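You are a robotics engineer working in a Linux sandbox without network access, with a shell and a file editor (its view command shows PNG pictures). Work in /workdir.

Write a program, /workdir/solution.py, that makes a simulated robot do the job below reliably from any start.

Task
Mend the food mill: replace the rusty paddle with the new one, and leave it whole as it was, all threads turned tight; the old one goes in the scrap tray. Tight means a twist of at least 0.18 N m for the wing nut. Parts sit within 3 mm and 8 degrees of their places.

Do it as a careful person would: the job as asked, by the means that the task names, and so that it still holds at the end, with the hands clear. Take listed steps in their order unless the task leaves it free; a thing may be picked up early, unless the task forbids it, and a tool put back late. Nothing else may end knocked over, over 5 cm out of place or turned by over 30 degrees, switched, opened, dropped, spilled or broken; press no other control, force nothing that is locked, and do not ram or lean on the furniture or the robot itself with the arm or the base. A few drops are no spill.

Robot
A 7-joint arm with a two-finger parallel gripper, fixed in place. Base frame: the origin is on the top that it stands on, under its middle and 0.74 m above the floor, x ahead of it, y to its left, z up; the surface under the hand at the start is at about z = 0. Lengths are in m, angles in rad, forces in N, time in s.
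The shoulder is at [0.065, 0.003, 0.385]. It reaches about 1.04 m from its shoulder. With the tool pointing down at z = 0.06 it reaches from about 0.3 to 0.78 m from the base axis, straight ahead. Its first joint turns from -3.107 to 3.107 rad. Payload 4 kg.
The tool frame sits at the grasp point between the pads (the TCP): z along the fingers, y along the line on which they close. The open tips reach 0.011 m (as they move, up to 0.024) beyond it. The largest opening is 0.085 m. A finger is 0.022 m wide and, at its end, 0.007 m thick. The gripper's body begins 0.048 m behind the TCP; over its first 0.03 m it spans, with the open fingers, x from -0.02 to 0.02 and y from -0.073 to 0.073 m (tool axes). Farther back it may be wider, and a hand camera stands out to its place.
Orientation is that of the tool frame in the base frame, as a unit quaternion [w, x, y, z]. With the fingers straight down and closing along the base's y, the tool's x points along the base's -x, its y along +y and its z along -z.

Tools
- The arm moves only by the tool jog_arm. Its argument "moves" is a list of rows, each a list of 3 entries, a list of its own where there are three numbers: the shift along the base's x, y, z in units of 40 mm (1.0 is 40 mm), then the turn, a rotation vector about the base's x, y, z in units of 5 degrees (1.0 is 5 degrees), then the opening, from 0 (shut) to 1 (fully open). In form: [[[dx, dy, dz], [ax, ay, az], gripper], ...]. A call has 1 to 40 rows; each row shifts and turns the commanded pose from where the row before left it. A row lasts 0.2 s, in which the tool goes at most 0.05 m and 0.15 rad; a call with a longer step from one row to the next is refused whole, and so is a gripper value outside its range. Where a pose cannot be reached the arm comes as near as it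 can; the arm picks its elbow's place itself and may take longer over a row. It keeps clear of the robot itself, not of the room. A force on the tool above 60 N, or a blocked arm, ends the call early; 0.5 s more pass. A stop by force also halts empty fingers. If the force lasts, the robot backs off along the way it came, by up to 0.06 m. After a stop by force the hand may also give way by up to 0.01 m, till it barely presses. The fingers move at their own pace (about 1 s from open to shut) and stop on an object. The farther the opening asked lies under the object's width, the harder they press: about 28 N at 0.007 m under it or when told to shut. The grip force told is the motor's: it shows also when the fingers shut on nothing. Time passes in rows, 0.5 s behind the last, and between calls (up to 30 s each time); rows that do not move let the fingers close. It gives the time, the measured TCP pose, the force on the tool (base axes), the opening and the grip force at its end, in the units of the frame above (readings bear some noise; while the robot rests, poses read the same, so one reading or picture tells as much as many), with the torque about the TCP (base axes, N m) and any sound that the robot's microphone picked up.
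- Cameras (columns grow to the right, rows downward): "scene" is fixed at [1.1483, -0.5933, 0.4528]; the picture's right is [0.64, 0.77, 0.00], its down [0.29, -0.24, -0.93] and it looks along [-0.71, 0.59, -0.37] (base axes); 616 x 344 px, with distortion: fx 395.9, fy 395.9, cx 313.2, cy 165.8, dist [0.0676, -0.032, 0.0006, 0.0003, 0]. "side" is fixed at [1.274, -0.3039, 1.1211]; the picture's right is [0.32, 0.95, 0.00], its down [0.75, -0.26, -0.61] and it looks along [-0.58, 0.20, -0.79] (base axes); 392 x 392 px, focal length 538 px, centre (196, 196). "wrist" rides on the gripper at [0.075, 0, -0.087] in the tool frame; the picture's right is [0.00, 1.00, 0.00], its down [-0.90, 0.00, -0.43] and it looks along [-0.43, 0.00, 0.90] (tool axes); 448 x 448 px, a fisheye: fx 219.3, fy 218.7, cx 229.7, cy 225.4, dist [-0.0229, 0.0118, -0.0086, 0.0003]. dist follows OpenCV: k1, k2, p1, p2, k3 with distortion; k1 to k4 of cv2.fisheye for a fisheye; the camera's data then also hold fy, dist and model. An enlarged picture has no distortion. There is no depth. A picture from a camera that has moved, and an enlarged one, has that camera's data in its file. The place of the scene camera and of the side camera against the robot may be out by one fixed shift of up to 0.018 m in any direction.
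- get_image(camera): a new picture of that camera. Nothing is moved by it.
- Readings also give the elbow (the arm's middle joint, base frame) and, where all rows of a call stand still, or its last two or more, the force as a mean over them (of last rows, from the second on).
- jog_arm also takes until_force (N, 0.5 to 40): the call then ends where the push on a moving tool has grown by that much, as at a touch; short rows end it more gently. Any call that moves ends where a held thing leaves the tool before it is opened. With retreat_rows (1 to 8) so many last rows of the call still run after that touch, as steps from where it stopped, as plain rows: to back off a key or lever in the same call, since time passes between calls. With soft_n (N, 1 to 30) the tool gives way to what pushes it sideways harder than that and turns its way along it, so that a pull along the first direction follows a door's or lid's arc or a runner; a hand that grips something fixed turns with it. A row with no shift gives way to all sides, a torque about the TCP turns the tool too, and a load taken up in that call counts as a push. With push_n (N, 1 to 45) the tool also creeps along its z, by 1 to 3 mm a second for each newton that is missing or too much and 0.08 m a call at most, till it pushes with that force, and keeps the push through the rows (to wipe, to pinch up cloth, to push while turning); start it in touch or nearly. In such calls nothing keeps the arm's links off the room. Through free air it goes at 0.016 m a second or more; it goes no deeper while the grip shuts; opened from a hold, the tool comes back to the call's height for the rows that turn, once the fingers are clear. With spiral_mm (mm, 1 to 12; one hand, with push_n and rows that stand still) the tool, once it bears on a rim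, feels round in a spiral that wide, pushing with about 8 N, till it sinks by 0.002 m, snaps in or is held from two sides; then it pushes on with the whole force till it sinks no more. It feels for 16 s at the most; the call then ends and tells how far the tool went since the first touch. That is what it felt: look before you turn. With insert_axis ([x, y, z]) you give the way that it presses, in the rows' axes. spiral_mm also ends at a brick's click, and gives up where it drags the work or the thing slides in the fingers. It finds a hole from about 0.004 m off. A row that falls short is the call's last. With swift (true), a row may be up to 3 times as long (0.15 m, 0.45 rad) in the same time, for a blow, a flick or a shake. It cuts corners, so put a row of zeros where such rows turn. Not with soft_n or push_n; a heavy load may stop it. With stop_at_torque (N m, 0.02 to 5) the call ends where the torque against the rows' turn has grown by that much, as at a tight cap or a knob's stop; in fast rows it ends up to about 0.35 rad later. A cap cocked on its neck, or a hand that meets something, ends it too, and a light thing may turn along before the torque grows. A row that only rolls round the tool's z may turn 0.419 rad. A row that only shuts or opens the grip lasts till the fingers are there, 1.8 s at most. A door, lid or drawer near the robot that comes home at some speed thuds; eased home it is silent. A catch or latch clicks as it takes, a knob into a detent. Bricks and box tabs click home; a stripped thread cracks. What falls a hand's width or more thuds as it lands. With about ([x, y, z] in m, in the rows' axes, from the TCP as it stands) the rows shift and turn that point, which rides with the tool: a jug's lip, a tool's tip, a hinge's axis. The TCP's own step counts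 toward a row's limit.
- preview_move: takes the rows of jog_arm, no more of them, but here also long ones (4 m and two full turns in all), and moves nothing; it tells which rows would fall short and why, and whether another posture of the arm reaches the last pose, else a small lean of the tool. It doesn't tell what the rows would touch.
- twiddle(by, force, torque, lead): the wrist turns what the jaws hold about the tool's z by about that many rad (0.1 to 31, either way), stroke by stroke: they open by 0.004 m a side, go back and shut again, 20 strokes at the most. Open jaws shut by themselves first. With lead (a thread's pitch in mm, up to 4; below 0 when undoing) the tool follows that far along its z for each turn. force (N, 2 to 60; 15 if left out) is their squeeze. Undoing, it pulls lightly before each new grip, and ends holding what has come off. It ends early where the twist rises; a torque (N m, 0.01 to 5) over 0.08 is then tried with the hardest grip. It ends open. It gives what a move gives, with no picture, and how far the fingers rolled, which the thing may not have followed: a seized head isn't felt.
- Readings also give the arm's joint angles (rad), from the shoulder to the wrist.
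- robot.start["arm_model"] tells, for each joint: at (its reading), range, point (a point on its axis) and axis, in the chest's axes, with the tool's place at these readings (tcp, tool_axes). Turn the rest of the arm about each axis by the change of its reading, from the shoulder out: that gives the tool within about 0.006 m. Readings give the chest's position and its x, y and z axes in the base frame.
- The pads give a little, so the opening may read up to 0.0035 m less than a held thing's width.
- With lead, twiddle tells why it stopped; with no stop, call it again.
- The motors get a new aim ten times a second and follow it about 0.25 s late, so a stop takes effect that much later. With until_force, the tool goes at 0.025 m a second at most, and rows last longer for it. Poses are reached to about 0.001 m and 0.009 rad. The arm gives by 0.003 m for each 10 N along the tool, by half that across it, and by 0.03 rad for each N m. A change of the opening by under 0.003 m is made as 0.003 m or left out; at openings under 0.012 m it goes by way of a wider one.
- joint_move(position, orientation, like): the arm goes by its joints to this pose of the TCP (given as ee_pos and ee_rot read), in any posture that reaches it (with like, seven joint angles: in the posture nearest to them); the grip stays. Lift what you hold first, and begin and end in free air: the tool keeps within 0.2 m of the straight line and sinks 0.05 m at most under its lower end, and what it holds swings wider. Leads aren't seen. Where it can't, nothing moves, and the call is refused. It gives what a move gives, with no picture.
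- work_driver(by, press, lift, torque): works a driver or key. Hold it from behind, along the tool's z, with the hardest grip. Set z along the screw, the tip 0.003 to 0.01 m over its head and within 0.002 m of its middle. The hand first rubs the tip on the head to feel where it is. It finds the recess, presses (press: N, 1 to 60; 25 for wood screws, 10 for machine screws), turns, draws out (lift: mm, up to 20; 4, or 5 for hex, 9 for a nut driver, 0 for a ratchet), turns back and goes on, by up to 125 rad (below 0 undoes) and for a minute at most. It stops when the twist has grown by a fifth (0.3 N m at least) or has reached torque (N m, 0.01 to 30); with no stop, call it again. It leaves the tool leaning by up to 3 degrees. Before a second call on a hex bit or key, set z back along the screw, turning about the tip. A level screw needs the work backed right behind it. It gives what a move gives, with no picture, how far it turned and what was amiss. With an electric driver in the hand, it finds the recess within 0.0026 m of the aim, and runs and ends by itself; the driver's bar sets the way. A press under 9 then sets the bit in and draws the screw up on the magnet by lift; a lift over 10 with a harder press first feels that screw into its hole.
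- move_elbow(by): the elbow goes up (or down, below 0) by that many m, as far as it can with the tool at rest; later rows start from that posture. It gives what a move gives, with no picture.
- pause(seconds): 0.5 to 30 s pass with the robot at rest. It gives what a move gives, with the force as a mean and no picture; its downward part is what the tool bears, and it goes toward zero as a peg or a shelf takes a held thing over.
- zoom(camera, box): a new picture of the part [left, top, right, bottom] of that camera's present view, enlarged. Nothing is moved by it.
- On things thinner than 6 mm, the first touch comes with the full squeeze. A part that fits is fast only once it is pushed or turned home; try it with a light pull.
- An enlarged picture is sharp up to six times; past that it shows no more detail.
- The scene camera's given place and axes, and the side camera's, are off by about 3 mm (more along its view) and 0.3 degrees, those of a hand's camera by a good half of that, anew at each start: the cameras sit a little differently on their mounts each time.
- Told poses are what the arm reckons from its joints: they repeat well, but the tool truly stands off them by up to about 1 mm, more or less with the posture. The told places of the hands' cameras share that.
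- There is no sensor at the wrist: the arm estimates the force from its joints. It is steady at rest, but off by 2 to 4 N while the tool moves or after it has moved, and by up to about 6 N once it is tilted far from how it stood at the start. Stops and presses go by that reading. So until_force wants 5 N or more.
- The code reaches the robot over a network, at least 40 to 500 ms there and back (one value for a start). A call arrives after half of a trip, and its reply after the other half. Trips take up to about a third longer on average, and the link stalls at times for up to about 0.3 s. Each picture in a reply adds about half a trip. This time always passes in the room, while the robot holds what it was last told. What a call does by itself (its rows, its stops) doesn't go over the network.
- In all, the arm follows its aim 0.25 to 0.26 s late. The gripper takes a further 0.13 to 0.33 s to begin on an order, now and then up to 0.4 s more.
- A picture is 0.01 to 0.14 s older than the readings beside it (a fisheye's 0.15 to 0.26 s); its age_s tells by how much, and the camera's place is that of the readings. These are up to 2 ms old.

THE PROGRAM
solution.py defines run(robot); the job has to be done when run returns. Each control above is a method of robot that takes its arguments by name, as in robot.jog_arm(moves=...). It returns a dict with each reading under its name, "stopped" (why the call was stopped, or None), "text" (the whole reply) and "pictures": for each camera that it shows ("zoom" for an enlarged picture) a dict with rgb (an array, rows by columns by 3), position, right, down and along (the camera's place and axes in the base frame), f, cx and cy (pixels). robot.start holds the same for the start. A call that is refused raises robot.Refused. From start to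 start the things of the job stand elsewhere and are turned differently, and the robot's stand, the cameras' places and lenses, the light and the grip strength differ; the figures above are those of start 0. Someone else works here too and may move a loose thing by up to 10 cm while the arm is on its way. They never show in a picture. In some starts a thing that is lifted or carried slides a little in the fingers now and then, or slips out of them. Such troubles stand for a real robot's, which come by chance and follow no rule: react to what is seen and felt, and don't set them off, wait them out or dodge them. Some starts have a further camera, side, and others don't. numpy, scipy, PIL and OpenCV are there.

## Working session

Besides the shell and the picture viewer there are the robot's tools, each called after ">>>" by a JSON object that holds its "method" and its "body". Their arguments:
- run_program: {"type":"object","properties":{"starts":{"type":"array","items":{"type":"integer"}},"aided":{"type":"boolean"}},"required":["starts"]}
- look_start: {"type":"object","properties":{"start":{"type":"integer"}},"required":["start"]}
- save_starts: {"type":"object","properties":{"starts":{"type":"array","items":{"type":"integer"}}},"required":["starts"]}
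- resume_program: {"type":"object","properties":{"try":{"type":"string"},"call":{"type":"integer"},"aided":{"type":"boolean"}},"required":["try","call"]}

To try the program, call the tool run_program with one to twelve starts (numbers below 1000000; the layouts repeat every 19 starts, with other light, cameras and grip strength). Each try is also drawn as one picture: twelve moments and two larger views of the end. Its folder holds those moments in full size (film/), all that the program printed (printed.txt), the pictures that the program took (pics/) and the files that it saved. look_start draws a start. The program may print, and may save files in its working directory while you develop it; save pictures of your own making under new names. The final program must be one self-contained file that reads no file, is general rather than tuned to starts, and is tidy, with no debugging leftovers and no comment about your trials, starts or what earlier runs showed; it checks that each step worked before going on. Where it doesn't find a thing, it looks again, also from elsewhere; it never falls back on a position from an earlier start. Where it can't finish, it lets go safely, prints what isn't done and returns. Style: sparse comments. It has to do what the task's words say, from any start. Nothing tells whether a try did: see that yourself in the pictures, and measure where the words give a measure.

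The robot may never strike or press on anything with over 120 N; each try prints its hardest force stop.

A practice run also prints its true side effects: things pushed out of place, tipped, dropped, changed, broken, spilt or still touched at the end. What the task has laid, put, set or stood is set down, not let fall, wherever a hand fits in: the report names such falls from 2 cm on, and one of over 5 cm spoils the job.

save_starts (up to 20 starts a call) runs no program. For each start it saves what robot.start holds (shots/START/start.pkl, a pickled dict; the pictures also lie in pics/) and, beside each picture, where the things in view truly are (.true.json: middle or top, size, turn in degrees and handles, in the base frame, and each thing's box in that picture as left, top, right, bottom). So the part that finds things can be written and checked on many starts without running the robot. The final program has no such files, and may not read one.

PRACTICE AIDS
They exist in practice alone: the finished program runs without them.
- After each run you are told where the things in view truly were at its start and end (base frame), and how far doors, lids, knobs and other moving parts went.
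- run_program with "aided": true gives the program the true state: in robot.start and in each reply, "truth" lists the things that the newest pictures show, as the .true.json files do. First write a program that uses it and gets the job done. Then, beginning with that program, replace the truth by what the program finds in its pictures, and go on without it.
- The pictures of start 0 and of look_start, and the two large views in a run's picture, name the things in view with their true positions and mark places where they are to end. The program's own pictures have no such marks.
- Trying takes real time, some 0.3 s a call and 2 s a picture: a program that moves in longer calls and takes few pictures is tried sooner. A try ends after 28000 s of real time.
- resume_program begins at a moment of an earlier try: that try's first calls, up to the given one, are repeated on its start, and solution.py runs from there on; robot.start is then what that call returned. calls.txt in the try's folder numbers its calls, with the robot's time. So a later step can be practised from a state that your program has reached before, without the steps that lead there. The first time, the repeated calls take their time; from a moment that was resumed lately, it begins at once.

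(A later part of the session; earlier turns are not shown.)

```bash
cd /workdir && cat src/2_see.py
```

```text
# Vision

class View:
    """A wrist picture with the pose of its camera and of the tool."""

    def __init__(self, pic, mount, error, gap):
        self.pic, self.gap = pic, gap
        self.rgb = np.asarray(pic['rgb'], np.float32)
        self.smooth = cv2.GaussianBlur(self.rgb, (0, 0), 0.8)
        self.told = camera_pose(pic)
        self.tool = self.told @ mount.inv()
        self.correct(error)

    def correct(self, error):
        self.pose = self.told @ Pose(error[:3], turn(error[3:]))

    def project(self, P):
        return project(self.pic, self.pose, P)

    def scale(self, p):
        """Pixels per metre at a point."""
        uv = self.project(p + MM * np.array([NIL, X, Y]))
        return np.sqrt(abs(np.linalg.det(uv[1:] - uv[0]))) / MM

    def sees(self, P):
        """Which points are in the picture and not behind the gripper."""
        h, w = self.rgb.shape[:2]
        uv = self.project(P)
        seen = ((uv > 3) & (uv < [w - 4, h - 4])).all(-1)
        if self.pic.get('model') == 'fisheye':
            seen &= flat(uv - [self.pic['cx'], self.pic['cy']]) < 0.5 * w
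        to_tool = self.tool.inv()
        eye = to_tool @ self.pose.p
        ray = to_tool @ P - eye
        tip = fingertip(self.gap) + MM
        for x in (11.5 * MM, 0.0, -11.5 * MM):
            t = (x - eye[0]) / np.minimum(ray[..., 0], -1e-9)
            y, z = abs(eye[1] + t * ray[..., 1]), eye[2] + t * ray[..., 2]
            out = y - self.gap / 2
            finger = (z < tip) & (out > -0.7 * MM) & (out < 9 * MM + 0.7 * (tip - z))
            inner = np.where(z > -0.055, np.minimum(self.gap / 2, 0.01 + 0.75 * (z + 0.055)), -1)
            seen &= ~((t < 1) & (finger | ((z < -10 * MM) & (y > inner) & (y < 0.09))))
        return seen

    def behind(self, P, points):
        """Which of P are hidden by a thing with these points."""
        mask = np.zeros(self.rgb.shape[:2], np.uint8)
        cv2.fillConvexPoly(mask, cv2.convexHull(self.project(points).astype(np.int32)), 1)
        return self.sample(cv2.dilate(mask, np.ones((15, 15))), self.project(P)) > 0

    def sample(self, image, uv):
        h, w = image.shape[:2]
        i = np.rint(uv).astype(int)
        return image[i[..., 1].clip(0, h - 1), i[..., 0].clip(0, w - 1)]

    def outline(self, model, pose):
        """Pixels and normals of the model's edges, and which of them show."""
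        P = pose @ model.pts
        uv = self.project(P)
        t = self.project(P + 0.1 * model.tan @ pose.R.T) - uv
        t /= flat(t)[:, None] + 1e-12
        return uv, t[:, ::-1] * [1, -1], self.sees(P) & model.shown(pose.inv() @ self.pose.p)

    def grain(self, sigma):
        """Edge directions as complex numbers of doubled angle, near 1 in size on a clear edge."""
        image = cv2.GaussianBlur(self.rgb, (0, 0), sigma)
        g = (cv2.Sobel(image, cv2.CV_32F, 1, 0) + 1j * cv2.Sobel(image, cv2.CV_32F, 0, 1)) / 8
        return (g * g).sum(2) / ((abs(g) ** 2).sum(2) + (7 / sigma) ** 2)

    def search(self, model, poses, shifts, step):
        """The best of the poses at each shift, as (score, pose), the best first."""
        grain = self.grain(np.clip(0.45 * step * self.scale(poses[0].p), 0.8, 12))
        best, which = np.full(len(shifts), -1.0), np.zeros(len(shifts), int)
        thin = slice(None, None, 2 if len(model.pts) > 100 else 1)
        for k, pose in enumerate(poses):
            _, n, seen = (a[thin] for a in self.outline(model, pose))
            want = np.conj(n[seen] @ [1, 1j]) ** 2
            for i in range(0, len(shifts), 2000):
                P = shifts[i:i + 2000, None] + (pose @ model.pts[thin][seen])
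                score = (self.sample(grain, self.project(P)) * want).real.sum(1)
                score /= max(seen.sum(), 0.4 * len(seen))
                better = np.flatnonzero(score > best[i:i + 2000])
                best[i + better], which[i + better] = score[better], k
        return [(best[i], poses[which[i]] + shifts[i]) for i in np.argsort(-best)[:400]]

    def support(self, model, P, R, grain):
        """How well the edge directions bear out the model at many poses."""
        shown = model.shown(np.einsum('nji,nj->ni', R, self.pose.p - P))
        which = np.nonzero(shown)[0]
        a, b = (self.project((P[:, None] + pts @ R.transpose(0, 2, 1))[shown])
                for pts in (model.pts, model.pts + 0.1 * model.tan))
        t = (b - a) @ [1, 1j] + 1e-9
        agree = -(self.sample(grain, a) * np.conj(t) ** 2).real / abs(t)
        return np.bincount(which, agree, len(P)) / np.bincount(which, abs(t), len(P))

    def snap(self, model, pose, reach):
        """For each model point the nearest clear edge along its normal, with a weight."""
        uv, normal, seen = self.outline(model, pose)
        s = np.arange(-reach - 1.5, reach + 1.6, 0.5)
        along = normal[:, ::-1] * [1, -1]
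        profile = 0
        for side in (-1.5, 0, 1.5):
            at = ((uv + side * along)[:, None] + s[:, None] * normal[:, None]).astype(np.float32)
            profile += cv2.remap(self.smooth, at[..., 0], at[..., 1], cv2.INTER_LINEAR,
                                 borderMode=cv2.BORDER_REPLICATE) / 3
        g, s = np.linalg.norm(profile[:, 4:] - profile[:, :-4], axis=2) / 2, s[2:-2]
        peak = (g[:, 1:-1] >= g[:, :-2]) & (g[:, 1:-1] > g[:, 2:])
        worth = peak * np.sqrt(g[:, 1:-1]) * np.exp(-(s[1:-1] / reach) ** 2)
        k, i = worth.argmax(1) + 1, np.arange(len(uv))
        a, b, c = g[i, k - 1], g[i, k], g[i, k + 1]
        shift = (s[k] + 0.25 * (a - c) / np.minimum(a - 2 * b + c, -1e-6)).clip(-reach, reach)
        weight = seen * (worth.max(1) > 0) * b ** 2 / (b ** 2 + 16)
        return uv + shift[:, None] * normal, normal, weight

    def misfit(self, model, pose, snapped):
        uv, normal, weight = snapped
        return ((self.project(pose @ model.pts) - uv) * normal).sum(1).clip(-99, 99) * weight

    def score(self, model, pose):
        """The share of the model's edges that the picture bears out."""
        uv, normal, seen = self.outline(model, pose)
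        slack = max(1.0, model.true_to * self.scale(pose.p))
        snapped = self.snap(model, pose, 3 * slack)
        close = np.exp(-0.5 * (flat(snapped[0] - uv) / slack) ** 2)
        grain = self.sample(self.grain(1.0), snapped[0]) * np.conj(normal @ [1, 1j]) ** 2
        least = 0.4 * model.shown(pose.inv() @ self.pose.p).sum()
        return (seen * close * grain.real.clip(0, 1)).sum() / max(seen.sum(), least)

    def match(self, model, poses, shifts, step, play, axes=np.eye(3), tries=3):
        """Searches, refines the best few places and gives the best as (score, pose)."""
        found = distinct(self.search(model, poses, shifts, step), 2.5 * step, tries)
        return max((refine([self], model, pose, play, axes, 1.2 * step) for _, pose in found),
                   key=lambda f: f[0])

    def chroma(self, P):
        """The colour at points in space, with the brightness taken out."""
        rgb = self.sample(self.smooth, self.project(P))
        return (rgb - rgb.mean(-1, keepdims=True)) / (rgb.mean(-1, keepdims=True) + 10)


def camera_pose(pic):
    axes = np.array([pic['right'], pic['down'], pic['along']], float).T
    return Pose(pic['position'], Rotation.from_matrix(axes).as_matrix())


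def project(pic, camera, P):
    q = (np.asarray(P) - camera.p) @ camera.R
    x, y, z = q[..., 0], q[..., 1], q[..., 2]
    if pic.get('model') == 'fisheye':
        k, r = pic['dist'], np.hypot(x, y) + 1e-12
        t = np.arctan2(r, z)
        s = np.minimum(t, 1.2) ** 2
        g = t * (1 + s * (k[0] + s * (k[1] + s * (k[2] + s * k[3])))) / r
    else:
        g = 1 / np.maximum(z, 1e-3)
    return np.stack([pic['f'] * g * x + pic['cx'], pic.get('fy', pic['f']) * g * y + pic['cy']], -1)


def fingertip(gap):
    """How far the tips reach beyond the TCP at an opening."""
    return np.interp(gap, [0.0, 0.03, 0.05, 0.07, 0.085], [0.024, 0.0235, 0.0212, 0.0165, 0.011])


def refine(views, model, pose, play, axes=np.eye(3), slack=1.5 * MM):
    """Gives (score, pose); play is how far the pose may be off along and about the axes, in mm and deg."""
    unit = np.array(play) * np.repeat([MM, DEG], 3)

    def at(x):
        return pose.turned(axes @ (x * unit)[3:]) + axes @ (x * unit)[:3]

    x = np.zeros(6)
    for reach in np.geomspace(max(3.0, slack * views[0].scale(pose.p)), 2.0, 4):
        snapped = [view.snap(model, at(x), reach) for view in views]
        soft = 0.35 * reach

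        def cost(x):
            r = np.concatenate([view.misfit(model, at(x), s) for view, s in zip(views, snapped)])
            return np.r_[np.sign(r) * soft * np.sqrt(np.log1p((r / soft) ** 2)), x]

        x = least_squares(cost, x, method='lm', max_nfev=60).x
    return np.mean([view.score(model, at(x)) for view in views]), at(x)


def discover(views, model, p, spread, rng):
    """Finds a part that lies any way up near a point of the table; gives (score, pose), the best first."""
    pts = model.pts - model.middle
    levers = np.sqrt((pts ** 2).sum(1).mean() - (pts ** 2).mean(0))
    corners = pts[ConvexHull(pts).vertices]

    def rate(P, R, grains):
        P[:, 2] = np.maximum(P[:, 2], -(R[:, 2] @ corners.T).min(1))
        P = P - R @ model.middle
        return np.concatenate([sum(view.support(model, P[i:i + 2000], R[i:i + 2000], grain)
                                   for view, grain in zip(views, grains)) for i in range(0, len(P), 2000)])

    n = 30000
    R = Rotation.from_quat(rng.normal(size=(n, 4))).as_matrix()
    tips = np.c_[rng.uniform(0, 2 * np.pi, n), rng.normal(0, 0.15, n), np.pi / 2 * rng.integers(4, size=n)]
    R[::2] = Rotation.from_euler('ZYX', tips[::2]).as_matrix()
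    P = np.c_[p[:2] + rng.normal(0, spread / 2, (n, 2)), np.zeros(n)]
    size = np.clip(model.radius / 8, 2.5 * MM, 6 * MM)
    for blur, climbers, tries in ((size, 300, 8), (size / 2, 60, 24), (size / 5, 12, 60)):
        grains = [view.grain(max(0.8, 0.6 * blur * view.scale(p))) for view in views]
        worth = rate(P, R, grains)
        keep = np.argsort(-worth)[:climbers]
        P, R, worth = P[keep], R[keep], worth[keep]
        for stride in np.geomspace(1.2 * blur, 0.3 * blur, 10):
            P2 = np.repeat(P, tries, 0) + rng.normal(0, stride, (climbers * tries, 3))
            spins = rng.normal(0, stride, P2.shape) / levers
            spins[::4] = rng.integers(12, size=(len(P2) // 4, 1)) * 30 * DEG * Z
            R2 = np.repeat(R, tries, 0) @ turn(spins)
            worth2 = rate(P2, R2, grains)
            best = worth2.reshape(climbers, tries).argmax(1) + tries * np.arange(climbers)
            up = worth2[best] > worth
            P[up], R[up], worth[up] = P2[best[up]], R2[best[up]], worth2[best[up]]
    found = [refine(views, model, Pose(P[i] - R[i] @ model.middle, R[i]), (3, 3, 3, 5, 5, 5))
             for i in np.argsort(-worth)[:4]]
    return sorted(found, key=lambda f: -f[0])


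def distinct(found, apart, n):
    kept = []
    for score, pose in found:
        if len(kept) < n and all(np.linalg.norm(pose.p - k.p) > apart for _, k in kept):
            kept.append((score, pose))
    return kept


def redness(chroma):
    return chroma @ [1, -2, 1]


def yellowness(chroma):
    return np.minimum(chroma[..., 0], chroma[..., 1]) - chroma[..., 2]


def mill_guesses(view):
    """Places where a round rim has a long red bar across it."""
    spots = view.pose.p * [1, 1, 0] + lattice(0.6, 5 * MM)
    spots = spots[view.sees(spots + 0.1 * Z)]
    spots = spots[(redness(view.chroma(spots[:, None] + 0.108 * Z + lattice(0.03, 0.015))) > 0.2).any(1)]
    if not len(spots):
        return []
    below = view.pose.p * [1, 1, 0]
    rims = view.search(Edges(ring(0, 98, 86, 48)), [Pose(below)], spots - below, 5 * MM)
    bar = np.array([[x, y, 108] for x in np.r_[-84:-20:8, 28:92:8] for y in (-7, 7, -26, 26)]) * MM
    found = []
    for score, rim in distinct(rims, 8 * MM, 40):
        for yaw in np.arange(0, 180, 3) * DEG:
            pose = upright(rim.p, yaw)
            red = redness(view.chroma(pose @ bar)).clip(0, 0.3).reshape(-1, 2, 2).mean((0, 2)) / 0.3
            found.append((score + red[0] - red[1], pose))
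    return [f for f in distinct(sorted(found, key=lambda f: -f[0]), 0.05, 2) if f[0] > 0.8]


def calibrate(views, poses):
    """The camera's error on its mount and the mill's pose, from views all round the mill."""
    unit = np.array([2 * MM] * 3 + [0.2 * DEG] * 3 + [0.02, 0.02, 0.1])
    middle = upright(np.mean([p.p for p in poses], 0) * [1, 1, 0], poses[0].yaw)

    def apply(x):
        for view in views:
            view.correct((x * unit)[:6])
        return middle.turned(x[8] * unit[8] * Z) + np.r_[(x * unit)[6:8], 0]

    x = np.zeros(9)
    for reach in (2.0, 2.5, 2.0):
        snapped = [view.snap(MILL, pose, reach) for view, pose in zip(views, poses)]

        def cost(x):
            mill = apply(x)
            return np.concatenate([v.misfit(MILL, mill, s) for v, s in zip(views, snapped)] + [x])

        x = least_squares(cost, x, loss='soft_l1', f_scale=0.7).x
        poses = [apply(x)] * len(views)
    return (x * unit)[:6], poses[0]
```

```bash
cd /workdir && cat src/3_arm.py
```

```text
# Motion

OPEN = 0.085
WRIST = 0.31
REACH = (0.265, 0.714)
TALL = 0.29
HIGH = 0.42


class Arm:
    def __init__(self, robot):
        self.robot = robot
        start = robot.start
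        self.shoulder = (np.array(start['chest position'])
                         + np.array(start['arm_model']['point'][0]) * [1, 1, 0])
        self.opening = min(OPEN, start['finger_gap'])
        self.read(start)
        self.aim = self.pose
        self.lens = start['pictures']['wrist']
        self.mount = self.pose.inv() @ camera_pose(self.lens)
        self.mounts = [self.mount]
        self.error = np.zeros(6)

    def read(self, reply):
        w, x, y, z = reply['ee_rot']
        self.pose = Pose(reply['ee_pos'], Rotation.from_quat([x, y, z, w]).as_matrix())
        self.force, self.twist = np.array(reply['wrist_force']), reply['torque'][2]
        self.gap, self.elbow = reply['finger_gap'], np.array(reply['elbow'])
        self.joints, self.stopped = reply['joint angles'], reply['stopped']
        self.rested = False

    def bearing(self, p):
        return np.arctan2(p[1] - self.shoulder[1], p[0] - self.shoulder[0])

    def roll(self, pose):
        """About the last joint's angle: zero with the camera facing away from the base."""
        return wrap(pose.yaw - self.bearing(pose.p))

    def stretch(self, pose):
        return np.linalg.norm(pose.p - WRIST * pose.R[:, 2] - self.shoulder)

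    def reaches(self, pose):
        return REACH[0] < self.stretch(pose) < REACH[1]

    def leaned(self, pose, about=None):
        """The pose, leaned as little as brings it within reach."""
        axis = heading(self.bearing(pose.p) - np.pi / 2)
        for lean in sorted(steps(40, 1), key=abs):
            if self.reaches(pose.turned(lean * DEG * axis, about)):
                return pose.turned(lean * DEG * axis, about)
        return pose

    def run(self, rows, **options):
        """Rows are (pose, opening). True unless the motion was stopped."""
        for i in range(0, len(rows), 40):
            moves = []
            for pose, opening in rows[i:i + 40]:
                moves.append([((pose.p - self.aim.p) / 0.04).tolist(),
                              (rotvec(pose.R @ self.aim.R.T) / (5 * DEG)).tolist(),
                              float(opening / OPEN)])
                self.aim, self.opening = pose, opening
            self.read(self.robot.jog_arm(moves=moves, **options))
            if self.stopped or 'push_n' in options:
                self.aim = self.pose
            if self.stopped:
                if 'left the tool' in self.stopped:
                    raise Lost('it slipped out of the fingers')
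                return False
        return True

    def path(self, a, b, step=0.04, spin=0.14):
        """Poses from a to b, on an arc about the base, never through the wrist's stop."""
        def unpack(pose):
            tilt = rotvec(hand(NIL, pose.yaw).R.T @ pose.R)
            return np.r_[self.bearing(pose.p), flat(pose.p - self.shoulder), pose.p[2],
                         self.roll(pose), tilt]

        u, v = unpack(a), unpack(b)
        if abs(wrap(v[3] - u[3])) < 10 * DEG:
            v[3] = u[3] + wrap(v[3] - u[3])
        d = v - u
        length = np.linalg.norm([d[0] * max(u[1], v[1]), d[1], d[2]])
        angle = np.hypot(d[0] + d[3], np.linalg.norm(d[4:]))
        n = max(1, int(np.ceil(max(length / step, angle / spin))))
        poses = []
        for k in range(1, n + 1):
            w = u + d * k / n
            p = self.shoulder * [1, 1, 0] + w[1] * heading(w[0]) + w[2] * Z
            poses.append(hand(p, w[0] + w[3]) @ Pose(NIL, turn(w[4:])))
        return poses

    def move(self, *goals, opening=None, step=0.04, rest=False):
        opening = self.opening if opening is None else opening
        poses = [self.aim]
        for goal in goals:
            poses += poses[-1:] * (len(poses) > 1) + self.path(poses[-1], goal, step)
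        poses = poses[1:] + poses[-1:] * 2 * rest
        for _ in range(4):
            if self.run([(pose, opening) for pose in poses]):
                break
            if "robot's body" not in self.stopped:
                raise Failed('the hand met something: ' + self.stopped)
            k = np.argmin([np.linalg.norm(pose @ (0.1 * X) - self.pose @ (0.1 * X)) for pose in poses])
            poses = self.path(self.aim, poses[k], 0.01, 0.05) + poses[k:]
        self.rested = rest
        if not near(self.pose, goals[-1], 8 * MM, 5 * DEG):
            self.aim = self.pose
            raise Short('the hand fell short of its goal')

    def reach_for(self, *goals, opening=None):
        """Comes as near as it can, which does for a look."""
        with suppress(Short):
            self.move(*goals, opening=opening, rest=True)

    def settle(self, goal, within=0.5 * MM):
        """Goes to a pose and corrects what the joints' friction leaves over."""
        self.move(goal, step=0.02, rest=True)
        for _ in range(5):
            shift, spin = goal.p - self.pose.p, rotvec(goal.R @ self.pose.R.T)
            if flat(shift) < within and abs(shift[2]) < 1.4 * within and abs(spin[2]) < within / 0.08:
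                break
            self.run([(self.aim.turned(0.7 * spin) + 0.7 * shift, self.opening)])
        self.aim = Pose((self.aim.p + goal.p) / 2, self.aim.R)

    def grip(self, opening):
        self.run([(self.aim, opening)] * 2)

    def lower(self, depth, force=6.0, step=2 * MM):
        """Down until something bears; True if it did."""
        n = int(np.ceil(depth / step))
        rows = [(self.aim + -depth * k / n * Z, self.opening) for k in range(1, n + 1)]
        return not self.run(rows, until_force=force)

    def spin_rows(self, start, angle, opening, step=0.39, about=None):
        n = max(1, int(np.ceil(abs(angle) / step)))
        return [(start.turned(angle * k / n * Z, about), opening) for k in range(1, n + 1)]

    def raise_elbow(self):
        """Turning the wrist lets the elbow drift aside and down; this brings it back."""
        side = heading(self.bearing(self.pose.p) + np.pi / 2)
        if abs((self.elbow - self.shoulder) @ side) > 0.16:
            with suppress(self.robot.Refused):
                self.read(self.robot.move_elbow(by=0.3))
                self.aim = self.pose

    def overlook(self, bearing, radius=0.5):
        return hand(self.shoulder * [1, 1, 0] + radius * heading(bearing) + HIGH * Z, bearing)

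    def unfold(self):
        """Takes the posture with the elbow up and the wrist in the middle of its range."""
        if self.aim.p[2] < TALL + 0.01:
            self.reach_for(self.aim + (TALL + 0.02 - self.aim.p[2]) * Z)
        bearing = self.bearing(self.pose.p)
        for swing, radius in ((0, 0.46), (0.3, 0.52), (-0.3, 0.52), (0, 0.6)):
            if self.joints[1] > 0:
                break
            goal = self.overlook(bearing + swing, radius)
            x, y, z, w = Rotation.from_matrix(goal.R).as_quat()
            with suppress(self.robot.Refused):
                self.read(self.robot.joint_move(position=goal.p.tolist(), orientation=[w, x, y, z],
                                                like=[bearing + swing, 0.5, 0, 1.3, 0, 1.3, 0]))
                self.aim = self.pose
        self.run(self.spin_rows(self.aim, -self.joints[6], OPEN))
        self.raise_elbow()

    def picture(self, points, margin):
        size = self.lens['rgb'].shape[1]
        if points is not None:
            around = np.asarray(points)[:, None] + margin * np.array([X, -X, Y, -Y])
            uv = project(self.lens, self.pose @ self.mount, around.reshape(-1, 3))
            half = max(np.ptp(uv, axis=0).max() / 2, size / 12)
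            if half < 0.27 * size:
                middle = ((uv.min(0) + uv.max(0)) / 2).clip(half + 20, size - half - 20)
                box = np.rint(np.r_[middle - half, middle + half]).astype(int).tolist()
                return self.robot.zoom(camera='wrist', box=box)['pictures']['zoom']
        return self.robot.get_image(camera='wrist')['pictures']['wrist']

    def look(self, points=None, margin=0.0):
        """A wrist picture taken at rest, enlarged to just hold the points if there are any."""
        if not self.rested:
            self.run([(self.aim, self.opening)])
        pic = self.picture(points, margin)
        self.mounts.append(self.pose.inv() @ camera_pose(pic))
        self.mount = Pose(np.median([m.p for m in self.mounts], 0),
                          turn(np.median([rotvec(m.R) for m in self.mounts], 0)))
        view = View(pic, self.mount, self.error, self.gap)
        self.pose, self.rested = view.tool, True
        return view

    def viewpoint(self, p, yaw, height):
        """The hand's pose with the camera at a height straight over a point."""
        pose = hand(NIL, yaw)
        eye = p + height * Z
        return self.leaned(pose + (eye - pose @ self.mount.p), eye)
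```

```bash
cd /workdir && sed -n 1,440p src/4_job.py
```

```text
# The table and the things on it

CELL = 4 * MM


class Table:
    """A map of where the top is bare and where something tall may stand."""

    def __init__(self, middle, views):
        self.middle = middle
        self.size = len(steps(0.68, CELL))
        self.cells = (middle + lattice(0.68, CELL)).reshape(self.size, self.size, 3)
        around = self.cells[abs(flat(self.cells - middle) - 0.19) < 0.06][::23]
        c = np.concatenate([view.chroma(around[view.sees(around)]) for view in views])
        alike = np.linalg.norm(c[:, None] - c, axis=2) < 0.06
        self.colour = c[alike[alike.sum(1).argmax()]].mean(0)
        self.free = self.tall = None

    def bare(self, view, P):
        c = view.chroma(P)
        share = c @ self.colour / (self.colour @ self.colour)
        off = np.linalg.norm(c - share[..., None] * self.colour, axis=-1)
        return view.sees(P) & (share > 0.45) & (off < 0.6 * np.linalg.norm(self.colour))

    def covered(self, views, height=0.0):
        return ~np.any([self.bare(view, self.cells + height * Z) for view in views], 0)

    def under(self, posts, margin=0.0):
        return np.any([flat(self.cells - post[:3]) < post[3] + margin for post in posts], 0)

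    def blobs(self, mask):
        """The connected patches of a mask, each as a mask."""
        n, labels = cv2.connectedComponents(mask.astype(np.uint8))
        return [labels == k for k in range(1, n)]

    def distances(self, mask):
        return cv2.distanceTransform((~mask).astype(np.uint8), cv2.DIST_L2, 5) * CELL

    def chart(self, views, posts):
        """What covers the top widely and is none of the posts counts as tall."""
        covered = self.covered(views)
        disc = cv2.getStructuringElement(cv2.MORPH_ELLIPSE, (9, 9))
        rest = cv2.morphologyEx((covered & ~self.under(posts)).astype(np.uint8), cv2.MORPH_OPEN, disc)
        tall = np.any([b for b in self.blobs(rest) if b.sum() * CELL ** 2 > 0.016], 0)
        self.free, self.tall = self.distances(covered), self.distances(tall)

    def at(self, distances, P):
        i = (np.rint((np.asarray(P) - self.middle) / CELL).astype(int) + self.size // 2)
        i = i.clip(0, self.size - 1)
        return distances[i[..., 0], i[..., 1]]


class Thing:
    """Posts are upright cylinders that hold the thing: x, the top's z and the radius, in mm."""

    def __init__(self, name, model, period, posts):
        self.name, self.model, self.period = name, model, period * DEG
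        self.own_posts = np.array([[x, 0, z, r] for x, z, r in posts]) * MM
        self.pose = None

    @property
    def askew(self):
        return self.pose.tilt > 8 * DEG

    def posts(self, pose=None):
        return np.c_[(pose or self.pose) @ self.own_posts[:, :3], self.own_posts[:, 3]]


class Part(Thing):
    """Grasps are (cost, TCP, yaw) on the standing part; a fallen one is held by its waist, across its spine."""

    def __init__(self, name, model, period, posts, body, width, grasps, waist, spine=Z):
        super().__init__(name, model, period, posts)
        self.body, self.width, self.waist, self.spine = body, width * MM, np.array(waist) * MM, spine
        self.grasps = [(cost + 2 * abs(lean), hand(MM * np.array(p), yaw * DEG, lean))
                       for cost, p, yaw in grasps for lean in steps(30, 3) * DEG]

    def posts(self, pose=None):
        pose = pose or self.pose
        if pose.tilt < 8 * DEG:
            return super().posts(pose)
        return np.insert(pose @ self.body.pts[::3], 3, 5 * MM, axis=1)

    def stance(self):
        return self.pose if self.askew else level(self.pose)

    def girth(self):
        """How wide the part is where the fingers take it."""
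        if not self.askew:
            return self.width
        beside = (self.body.pts - self.waist)[abs((self.body.pts - self.waist) @ self.spine) < 12 * MM]
        closing = np.cross(Z, self.pose.R @ self.spine)
        return np.ptp(beside @ self.pose.R.T @ closing) / np.linalg.norm(closing)

    def fallen_grasps(self):
        p, spine = self.pose @ self.waist, self.pose.R @ self.spine
        grasps = []
        for lean in steps(45, 5) * DEG:
            depth = min(9 * MM, (p[2] - 11 * MM * abs(np.sin(lean))) / np.cos(lean))
            for end, off in np.ndindex(2, 3):
                pose = hand(p, np.arctan2(spine[1], spine[0]) + np.pi * end + 10 * DEG * (off - 1), lean)
                pose += (depth - fingertip(self.girth())) * pose.R[:, 2]
                if depth > 5 * MM or (lean == 0 and depth > 2 * MM):
                    grasps.append((abs(lean) + abs(off - 1), self.pose.inv() @ pose))
        return grasps


def paddle(name):
    grasps = [(cost, (0, 0, z), yaw) for cost, z in ((0, 72), (0.2, 81)) for yaw in range(0, 360, 15)]
    return Part(name, PADDLE, 360, [(0, 22, 51), (0, 84, 9)], PADDLE_BODY, 16, grasps, (0, 0, 55))


def wing_nut(name):
    grasps = [(0, (0, 0, 25.5), yaw) for yaw in (0, 180)]
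    return Part(name, NUT, 180, [(0, 20, 18)], NUT_BODY, 17, grasps, (0, 0, 15))


def crank():
    grasps = [(0, (24, 0, 26), 180), (0.5, (24, 0, 26), 0)]
    posts = [(0, 11, 15), (28, 11, 15), (57, 48, 13)]
    return Part('crank', CRANK, 360, posts, CRANK_BODY, 24, grasps, (57, 0, 33))


def bridge():
    grasps = [(0, (0, 0, 25.5), yaw) for yaw in (0, 180)]
    posts = [(x, 10, 17) for x in range(-98, 99, 28)]
    return Part('bridge', BRIDGE, 180, posts, BRIDGE_BODY, 28, grasps, (0, 0, 5), X)


def hand_balls(pose, opening):
    """Middles and radii of spheres that hold the fingertips, the gripper, the camera and the wrist."""
    half = opening / MM / 2
    balls = [(0, side * y, z, r) for y, z, r in ((half + 4, 10, 12), (half + 18, -20, 16), (52, -66, 22))
             for side in (-1, 1)]
    balls = np.array(balls + [(0, 0, -105, 42), (75, 0, -95, 28), (0, 0, -190, 50), (0, 0, -310, 70)]) * MM
    return pose @ balls[:, :3], balls[:, 3]


def aside(P, posts):
    """How far points are beside each post."""
    return flat(np.asarray(P)[..., None, :3] - posts[:, :3]) - posts[:, 3]


def rusty(view, pose):
    blade = np.array([r * heading(a * DEG) + (3.5 + a * 0.062) * Z for r in (28, 42) for a in range(15, 300, 15)])
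    return np.median(view.chroma(pose @ (blade * MM)) @ [1, 0, -1]) > 0.3


ATTITUDES = [hand(NIL, 0, lean * DEG) @ Pose(NIL, turn(side * DEG * X))
             for lean in range(-30, 67, 6) for side in steps(36, 6) if np.hypot(lean, 1.5 * side) < 67]


def righting(hold):
    """The attitude of the hand that best stands a held part up, as (cost, pose)."""
    return min((((a @ hold).tilt + 0.3 * (np.pi - a.tilt), a) for a in ATTITUDES), key=lambda c: c[0])


# The job

PIN, RIM_TOP, BRIDGE_TOP, SHOULDER, THREAD_TOP, TRAY_FLOOR = 0.044, 0.098, 0.108, 0.112, 0.114, 0.004
STUD = 0.098
PITCH = MM
TIGHT = 0.55
HOVER = 0.06
SEEN = 0.44


class Job:
    def __init__(self, robot):
        self.arm = Arm(robot)
        self.rng = np.random.default_rng(0)
        self.mill = Thing('mill', MILL, 180, [(0, 100, 88), (98, 128, 17), (-98, 128, 17), (0, 30, 135)])
        self.tray = Thing('scrap tray', TRAY, 90, [(0, 22, 112)])
        self.shaft = Thing('shaft', SHAFT, 90, [(0, 84, 9)])
        self.crank, self.bridge = crank(), bridge()
        self.nuts = [wing_nut('first wing nut'), wing_nut('second wing nut')]
        self.old, self.new = paddle('rusty paddle'), paddle('new paddle')
        self.things = [self.mill, self.tray, self.crank, self.bridge, self.old, self.new] + self.nuts
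        self.table = None
        self.held = self.hold = None
        self.studs, self.home = [], {}

    # Getting about

    def posts(self, *but):
        return np.concatenate([t.posts() for t in self.things if t.pose is not None and t not in but])

    def room(self, P, posts):
        """How much bare table there is round points."""
        return np.minimum(aside(P, posts).min(-1), self.table.at(self.table.free, P))

    def crowding(self, pose, opening, posts):
        """How much the hand at a pose lacks of 2 cm of room."""
        P, r = hand_balls(pose, opening)
        gaps = np.hypot(aside(P, posts).clip(0), (P[:, None, 2] - posts[:, 2]).clip(0)).min(1)
        tall = np.hypot(self.table.at(self.table.tall, P), (P[:, 2] - TALL).clip(0))
        return (0.02 + r - gaps).clip(0).sum() + (0.02 + r - tall).clip(0).sum()

    def load(self, pose, opening):
        """Spheres that hold the hand and what it carries."""
        P, r = hand_balls(pose, opening)
        if self.held:
            P = np.r_[P, pose @ self.hold @ self.held.body.pts]
        return P, np.pad(r, (0, len(P) - len(r)))

    def detour(self, a, b):
        """A pose between two, by way of which the held part keeps over bare table as far as may be."""
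        arm, table, posts = self.arm, self.table, self.posts(self.held)
        way = arm.path(a, b)
        middle = way[(len(way) - 1) // 2]
        vias = middle.p + lattice(0.24, 0.03)
        vias = np.r_[[middle.p], vias[abs(flat(vias - arm.shoulder) - 0.48) < 0.16]]
        cost = 0
        for end in (a.p, b.p):
            leg = end + np.linspace(0, 1, 14)[:, None, None] * (vias - end)
            risk = (1 - self.room(leg, posts) / (self.held.body.radius + 0.04)).clip(0, 2)
            risk += 20 * (0.13 - table.at(table.tall, leg)).clip(0)
            cost += flat(vias - end) * (1 + 5 * risk.mean(0))
        via = vias[cost.argmin()]
        return Pose(via, middle.R).turned((arm.bearing(via) - arm.bearing(middle.p)) * Z)

    def travel(self, goal, opening=None):
        """Up, across and down, high enough for what stands on the way."""
        arm, table = self.arm, self.table
        stops = [arm.aim, goal]
        if self.held and flat(goal.p - arm.aim.p) > 0.1:
            stops.insert(1, self.detour(arm.aim, goal))
        way = [self.load(pose, OPEN) for a, b in zip(stops, stops[1:]) for pose in arm.path(a, b)]
        floor = self.posts(self.held)[:, 2].max()
        if min((table.at(table.tall, P) - r)[P[:, 2] - r < TALL].min(initial=1) for P, r in way) < 0.01:
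            floor = TALL
        raised = []
        for pose in stops:
            P, r = self.load(pose, arm.opening)
            raised.append(arm.leaned(pose + max(floor + 0.012 - (P[:, 2] - r).min(), 0) * Z))
        if flat(goal.p - arm.aim.p) < 0.01 and near(Pose(NIL, goal.R), Pose(NIL, arm.aim.R), 1, 12 * DEG):
            raised = []
        arm.move(*raised, goal, opening=opening, rest=True)
        arm.raise_elbow()

    def rise(self, by, step=0.02):
        self.arm.move(self.arm.aim + by * Z, step=step, rest=True)

    # Looking

    def overview(self, p):
        """Wide pictures from high up, on both sides of a point and over it."""
        arm, views = self.arm, []
        bearings = arm.bearing(p) + np.array([-0.45, 0, 0.45])
        arm.reach_for(arm.leaned(arm.aim + (HIGH - arm.aim.p[2]) * Z))
        for bearing in bearings[::1 if arm.bearing(arm.aim.p) < bearings[1] else -1]:
            arm.reach_for(arm.overlook(bearing))
            views.append(arm.look())
        return views

    def peer(self, p, height, yaw=None):
        """Puts the camera over a point, higher if the hand has no room there."""
        arm = self.arm
        yaw = arm.bearing(p) if yaw is None else arm.bearing(p) + wrap(yaw - arm.bearing(p), np.pi)
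        for more in np.arange(0, 0.22, 0.02):
            goal = arm.viewpoint(p, yaw, height + more)
            if self.crowding(goal, OPEN, self.posts()) < 0.01:
                break
        with suppress(Short):
            self.travel(goal, OPEN if self.held is None else None)

    def find_mill(self):
        arm = self.arm
        ahead = arm.bearing(arm.pose.p)
        for swing in (0, -0.6, 0.6, -1.2, 1.2, -1.8, 1.8):
            arm.reach_for(arm.overlook(np.clip(ahead + swing, -2.3, 2.0)))
            if any(self.measure_mill(guess) for _, guess in mill_guesses(arm.look())):
                return
        raise Failed('the mill is nowhere to be seen')

    def measure_mill(self, mill):
        """Views from all round give the mill's pose and how the camera sits on the hand."""
        arm, views, poses = self.arm, [], []
        shifts = (lattice(0.016, 2 * MM) + steps(6 * MM, 3 * MM)[:, None, None] * Z).reshape(-1, 3)
        for roll, height in ((0, 0.32), (-120, 0.22), (0, 0.21), (120, 0.22)):
            arm.reach_for(arm.leaned(hand(mill.p + height * Z, arm.bearing(mill.p) + roll * DEG)))
            view = arm.look(mill @ MILL.pts, 0.01)
            score, pose = view.match(MILL, [mill.turned(a * DEG * Z) for a in steps(6, 2)], shifts,
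                                     2 * MM, (5, 5, 5, 0.2, 0.2, 3))
            if score < SEEN:
                arm.reach_for(arm.leaned(arm.aim + (HIGH - height) * Z))
                return False
            mill = upright(pose.p * [1, 1, 0], pose.yaw)
            views.append(view)
            poses.append(pose)
        arm.error, self.mill.pose = calibrate(views, poses)
        return True

    def match(self, view, thing, pose, spread, swing=np.pi, sunk=0.0):
        """Fits a standing thing that is up to spread aside, swing turned and sunk higher or lower."""
        step = np.clip(max(spread / 10, thing.model.radius / 60), MM, 4 * MM)
        angles = steps(min(swing, thing.period / 2), step / thing.model.radius)
        shifts = (lattice(spread, step) + steps(sunk, step)[:, None, None] * Z).reshape(-1, 3)
        side, tilt = max(spread / MM, 0.3), 4 if pose.p[2] > 0.03 else 0.3
        return view.match(thing.model, [pose.turned(a * Z) for a in angles], shifts, step,
                          (side, side, max(sunk / MM, 0.3), tilt, tilt, 10))

    def sight(self, thing, spread=5 * MM, swing=np.pi, sunk=0.0):
        """Looks from where the hand is and takes the thing's pose if it shows."""
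        model = thing.body if thing.askew else thing.model
        view = self.arm.look(thing.pose @ model.pts, spread + sunk + 4 * MM)
        if thing.askew:
            score, pose = view.match(model, [thing.pose], lattice(spread, MM), MM, (3, 3, 0.2, 0.3, 0.3, 3))
        else:
            score, pose = self.match(view, thing, thing.pose, spread, swing, sunk)
        if score > (0.6 * SEEN if thing.askew else SEEN):
            thing.pose = pose
            return True
        return False

    def study(self, thing, height, yaw):
        """Measures a thing of the mill from straight above."""
        for side in (0, 90, 45, 135):
            self.peer(thing.pose.p, height, yaw + side * DEG)
            if self.sight(thing, 3 * MM):
                return
        raise Failed(f'the {thing.name} is not where it should be')

    def find_tray(self, views):
        cells = self.table.cells + 0.01 * Z
        yellow = np.any([v.sees(cells) & (yellowness(v.chroma(cells)) > 0.35) for v in views], 0)
        for blob in sorted(self.table.blobs(yellow), key=lambda b: -b.sum())[:2]:
            guess = Pose(self.table.cells[blob].mean(0))
            score, pose = max((self.match(v, self.tray, guess, 0.04) for v in views if v.sees(guess.p)),
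                              key=lambda f: f[0], default=(0, None))
            if score > SEEN and blob.sum() * CELL ** 2 > 0.006:
                self.tray.pose = pose
                return True
        return False

    def examine(self, part, p):
        """Two views from either side of a point tell whether the part lies there, and which way up."""
        arm, views = self.arm, []
        for side in (-0.05, 0.05):
            self.peer(p + side * heading(arm.bearing(p) + np.pi / 2), 0.26)
            views.append(arm.look([p + 0.02 * Z], part.body.radius + 0.045))
        score, pose = discover(views, part.body, p, 0.04, self.rng)[0]
        if score < 0.8 * SEEN or (part.body is PADDLE_BODY and rusty(views[1], pose) != (part is self.old)):
            return False
        if part is self.bridge and pose.tilt > np.pi / 2:
            pose = pose @ Pose(2 * part.waist, turn(np.pi * X))
        part.pose = pose
        if not part.askew and pose.p[2] < 2 * MM:
            part.pose = upright(pose.p * [1, 1, 0], pose.yaw)
        return self.sight(part)

    def strays(self, part, views):
        """Where something of about the part's size lies on the table unexplained."""
        table = self.table
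        cells = table.cells + 8 * MM * Z
        odd = table.covered(views, 8 * MM) & np.any([view.sees(cells) for view in views], 0)
        odd &= ~table.under(self.posts(part), 6 * MM) & (table.tall > 0.015)
        odd &= abs(flat(cells - self.arm.shoulder) - 0.58) < 0.34
        size = np.ptp(part.body.pts, axis=0)[:2].prod() / CELL ** 2
        return [(abs(np.log(blob.sum() / size / 0.6)), table.cells[blob].mean(0))
                for blob in table.blobs(odd) if 0.12 < blob.sum() / size < 5]

    def hunt(self, part, p, views=None):
        """Looks closely at whatever lies about unexplained, what is likeliest and nearest to p first."""
        p, tried = p * [1, 1, 0], []
        for swing in (None, 0, 0.25, -0.25):
            if swing is not None:
                views = self.overview(turn(swing * Z) @ p)
                self.find_tray(views)
            elif views is None:
                self.peer(p, 0.3)
                views = [self.arm.look()]
            spots = self.strays(part, views) + [(2.0, p)] * (part.pose is not None)
            tried = tried if swing == 0 else []
            for _, spot in sorted(spots, key=lambda s: 0.05 * s[0] + flat(s[1] - p))[:5]:
                if all(flat(spot - other) > 0.01 for other in tried):
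                    if self.examine(part, spot):
                        return
                    tried.append(spot)
        raise Failed(f'the {part.name} is nowhere to be seen')

    def confirm(self, part):
        """Sees whether a part is where it should be, and finds it if not."""
        if self.sight(part):
            return True
        self.peer(part.pose.p, 0.24)
        if not self.sight(part, 0.015, np.pi, 0.01 * (part.pose.p[2] > 0.03)):
            self.hunt(part, part.pose.p)
        return False

    def survey(self):
        self.arm.unfold()
        self.find_mill()
        mill = self.mill.pose
        for swing in (0, 0.25, -0.25):
            views = self.overview(turn(swing * Z) @ mill.p)
            self.table = Table(mill.p, views)
            if self.find_tray(views):
                break
        else:
            raise Failed('the scrap tray is nowhere to be seen')
        self.table.chart(views, self.posts())
        self.crank.pose, self.bridge.pose = mill + SHOULDER * Z, mill + RIM_TOP * Z
        self.hunt(self.new, mill.p, views)
        for nut, side in zip(self.nuts, (1, -1)):
            nut.pose = mill @ Pose([side * STUD, 0, BRIDGE_TOP])
            self.study(nut, 0.19, mill.yaw)
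            self.studs.append(nut.pose.p * [1, 1, 0])
        self.study(self.crank, 0.21, mill.yaw)
        along = self.studs[0] - self.studs[1]
        self.mill.pose = upright(np.mean(self.studs, 0), np.arctan2(along[1], along[0]))
        self.bridge.pose = self.mill.pose + RIM_TOP * Z
        self.home = {self.bridge: self.bridge.pose, self.crank: level(self.crank.pose)}

    def gauge(self):
        """Measures how the held part sits in the fingers. One view tells depth poorly, so a slide
        straight down is taken as long as it explains the picture about as well as any other."""
        arm, part = self.arm, self.held
        for slide, pitch in ((4 * MM, 0), (12 * MM, 16), (24 * MM, 32)):
            view = arm.look(arm.pose @ self.hold @ part.model.pts, slide + 2 * MM)
            pose, step = arm.pose @ self.hold, max(MM, slide / 10)
            x, y, z = arm.pose.R.T
            rolls = steps(30, 3) * DEG if part.body is PADDLE_BODY else [0]
            if part in self.nuts:
                rolls = steps(21, 3) * DEG - wrap(pose.yaw - arm.pose.yaw, np.pi)
            poses = [pose.turned(b * pose.R[:, 2]) for b in rolls]
            sunk = view.match(part.model, poses, steps(slide, step)[:, None] * Z, step,
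                              (0.15, 0.7, 3, 0.7, 1, 4), arm.pose.R)
            poses = [p.turned(a * DEG * y, arm.pose.p + 0.015 * z) for a in steps(pitch, 4) for p in poses]
            free = view.match(part.model, poses, lattice(slide, step, x, z), step,
                              (3, 0.7, 3, 0.7, 4, 4), arm.pose.R)
            score, pose = sunk if sunk[0] > free[0] - 0.08 else free
            if score > 1.15 * SEEN:
                self.hold = arm.pose.inv() @ pose
                return
        if abs(arm.gap - part.width) > 4 * MM:
            raise Lost(f'the {part.name} is not in the fingers')
```

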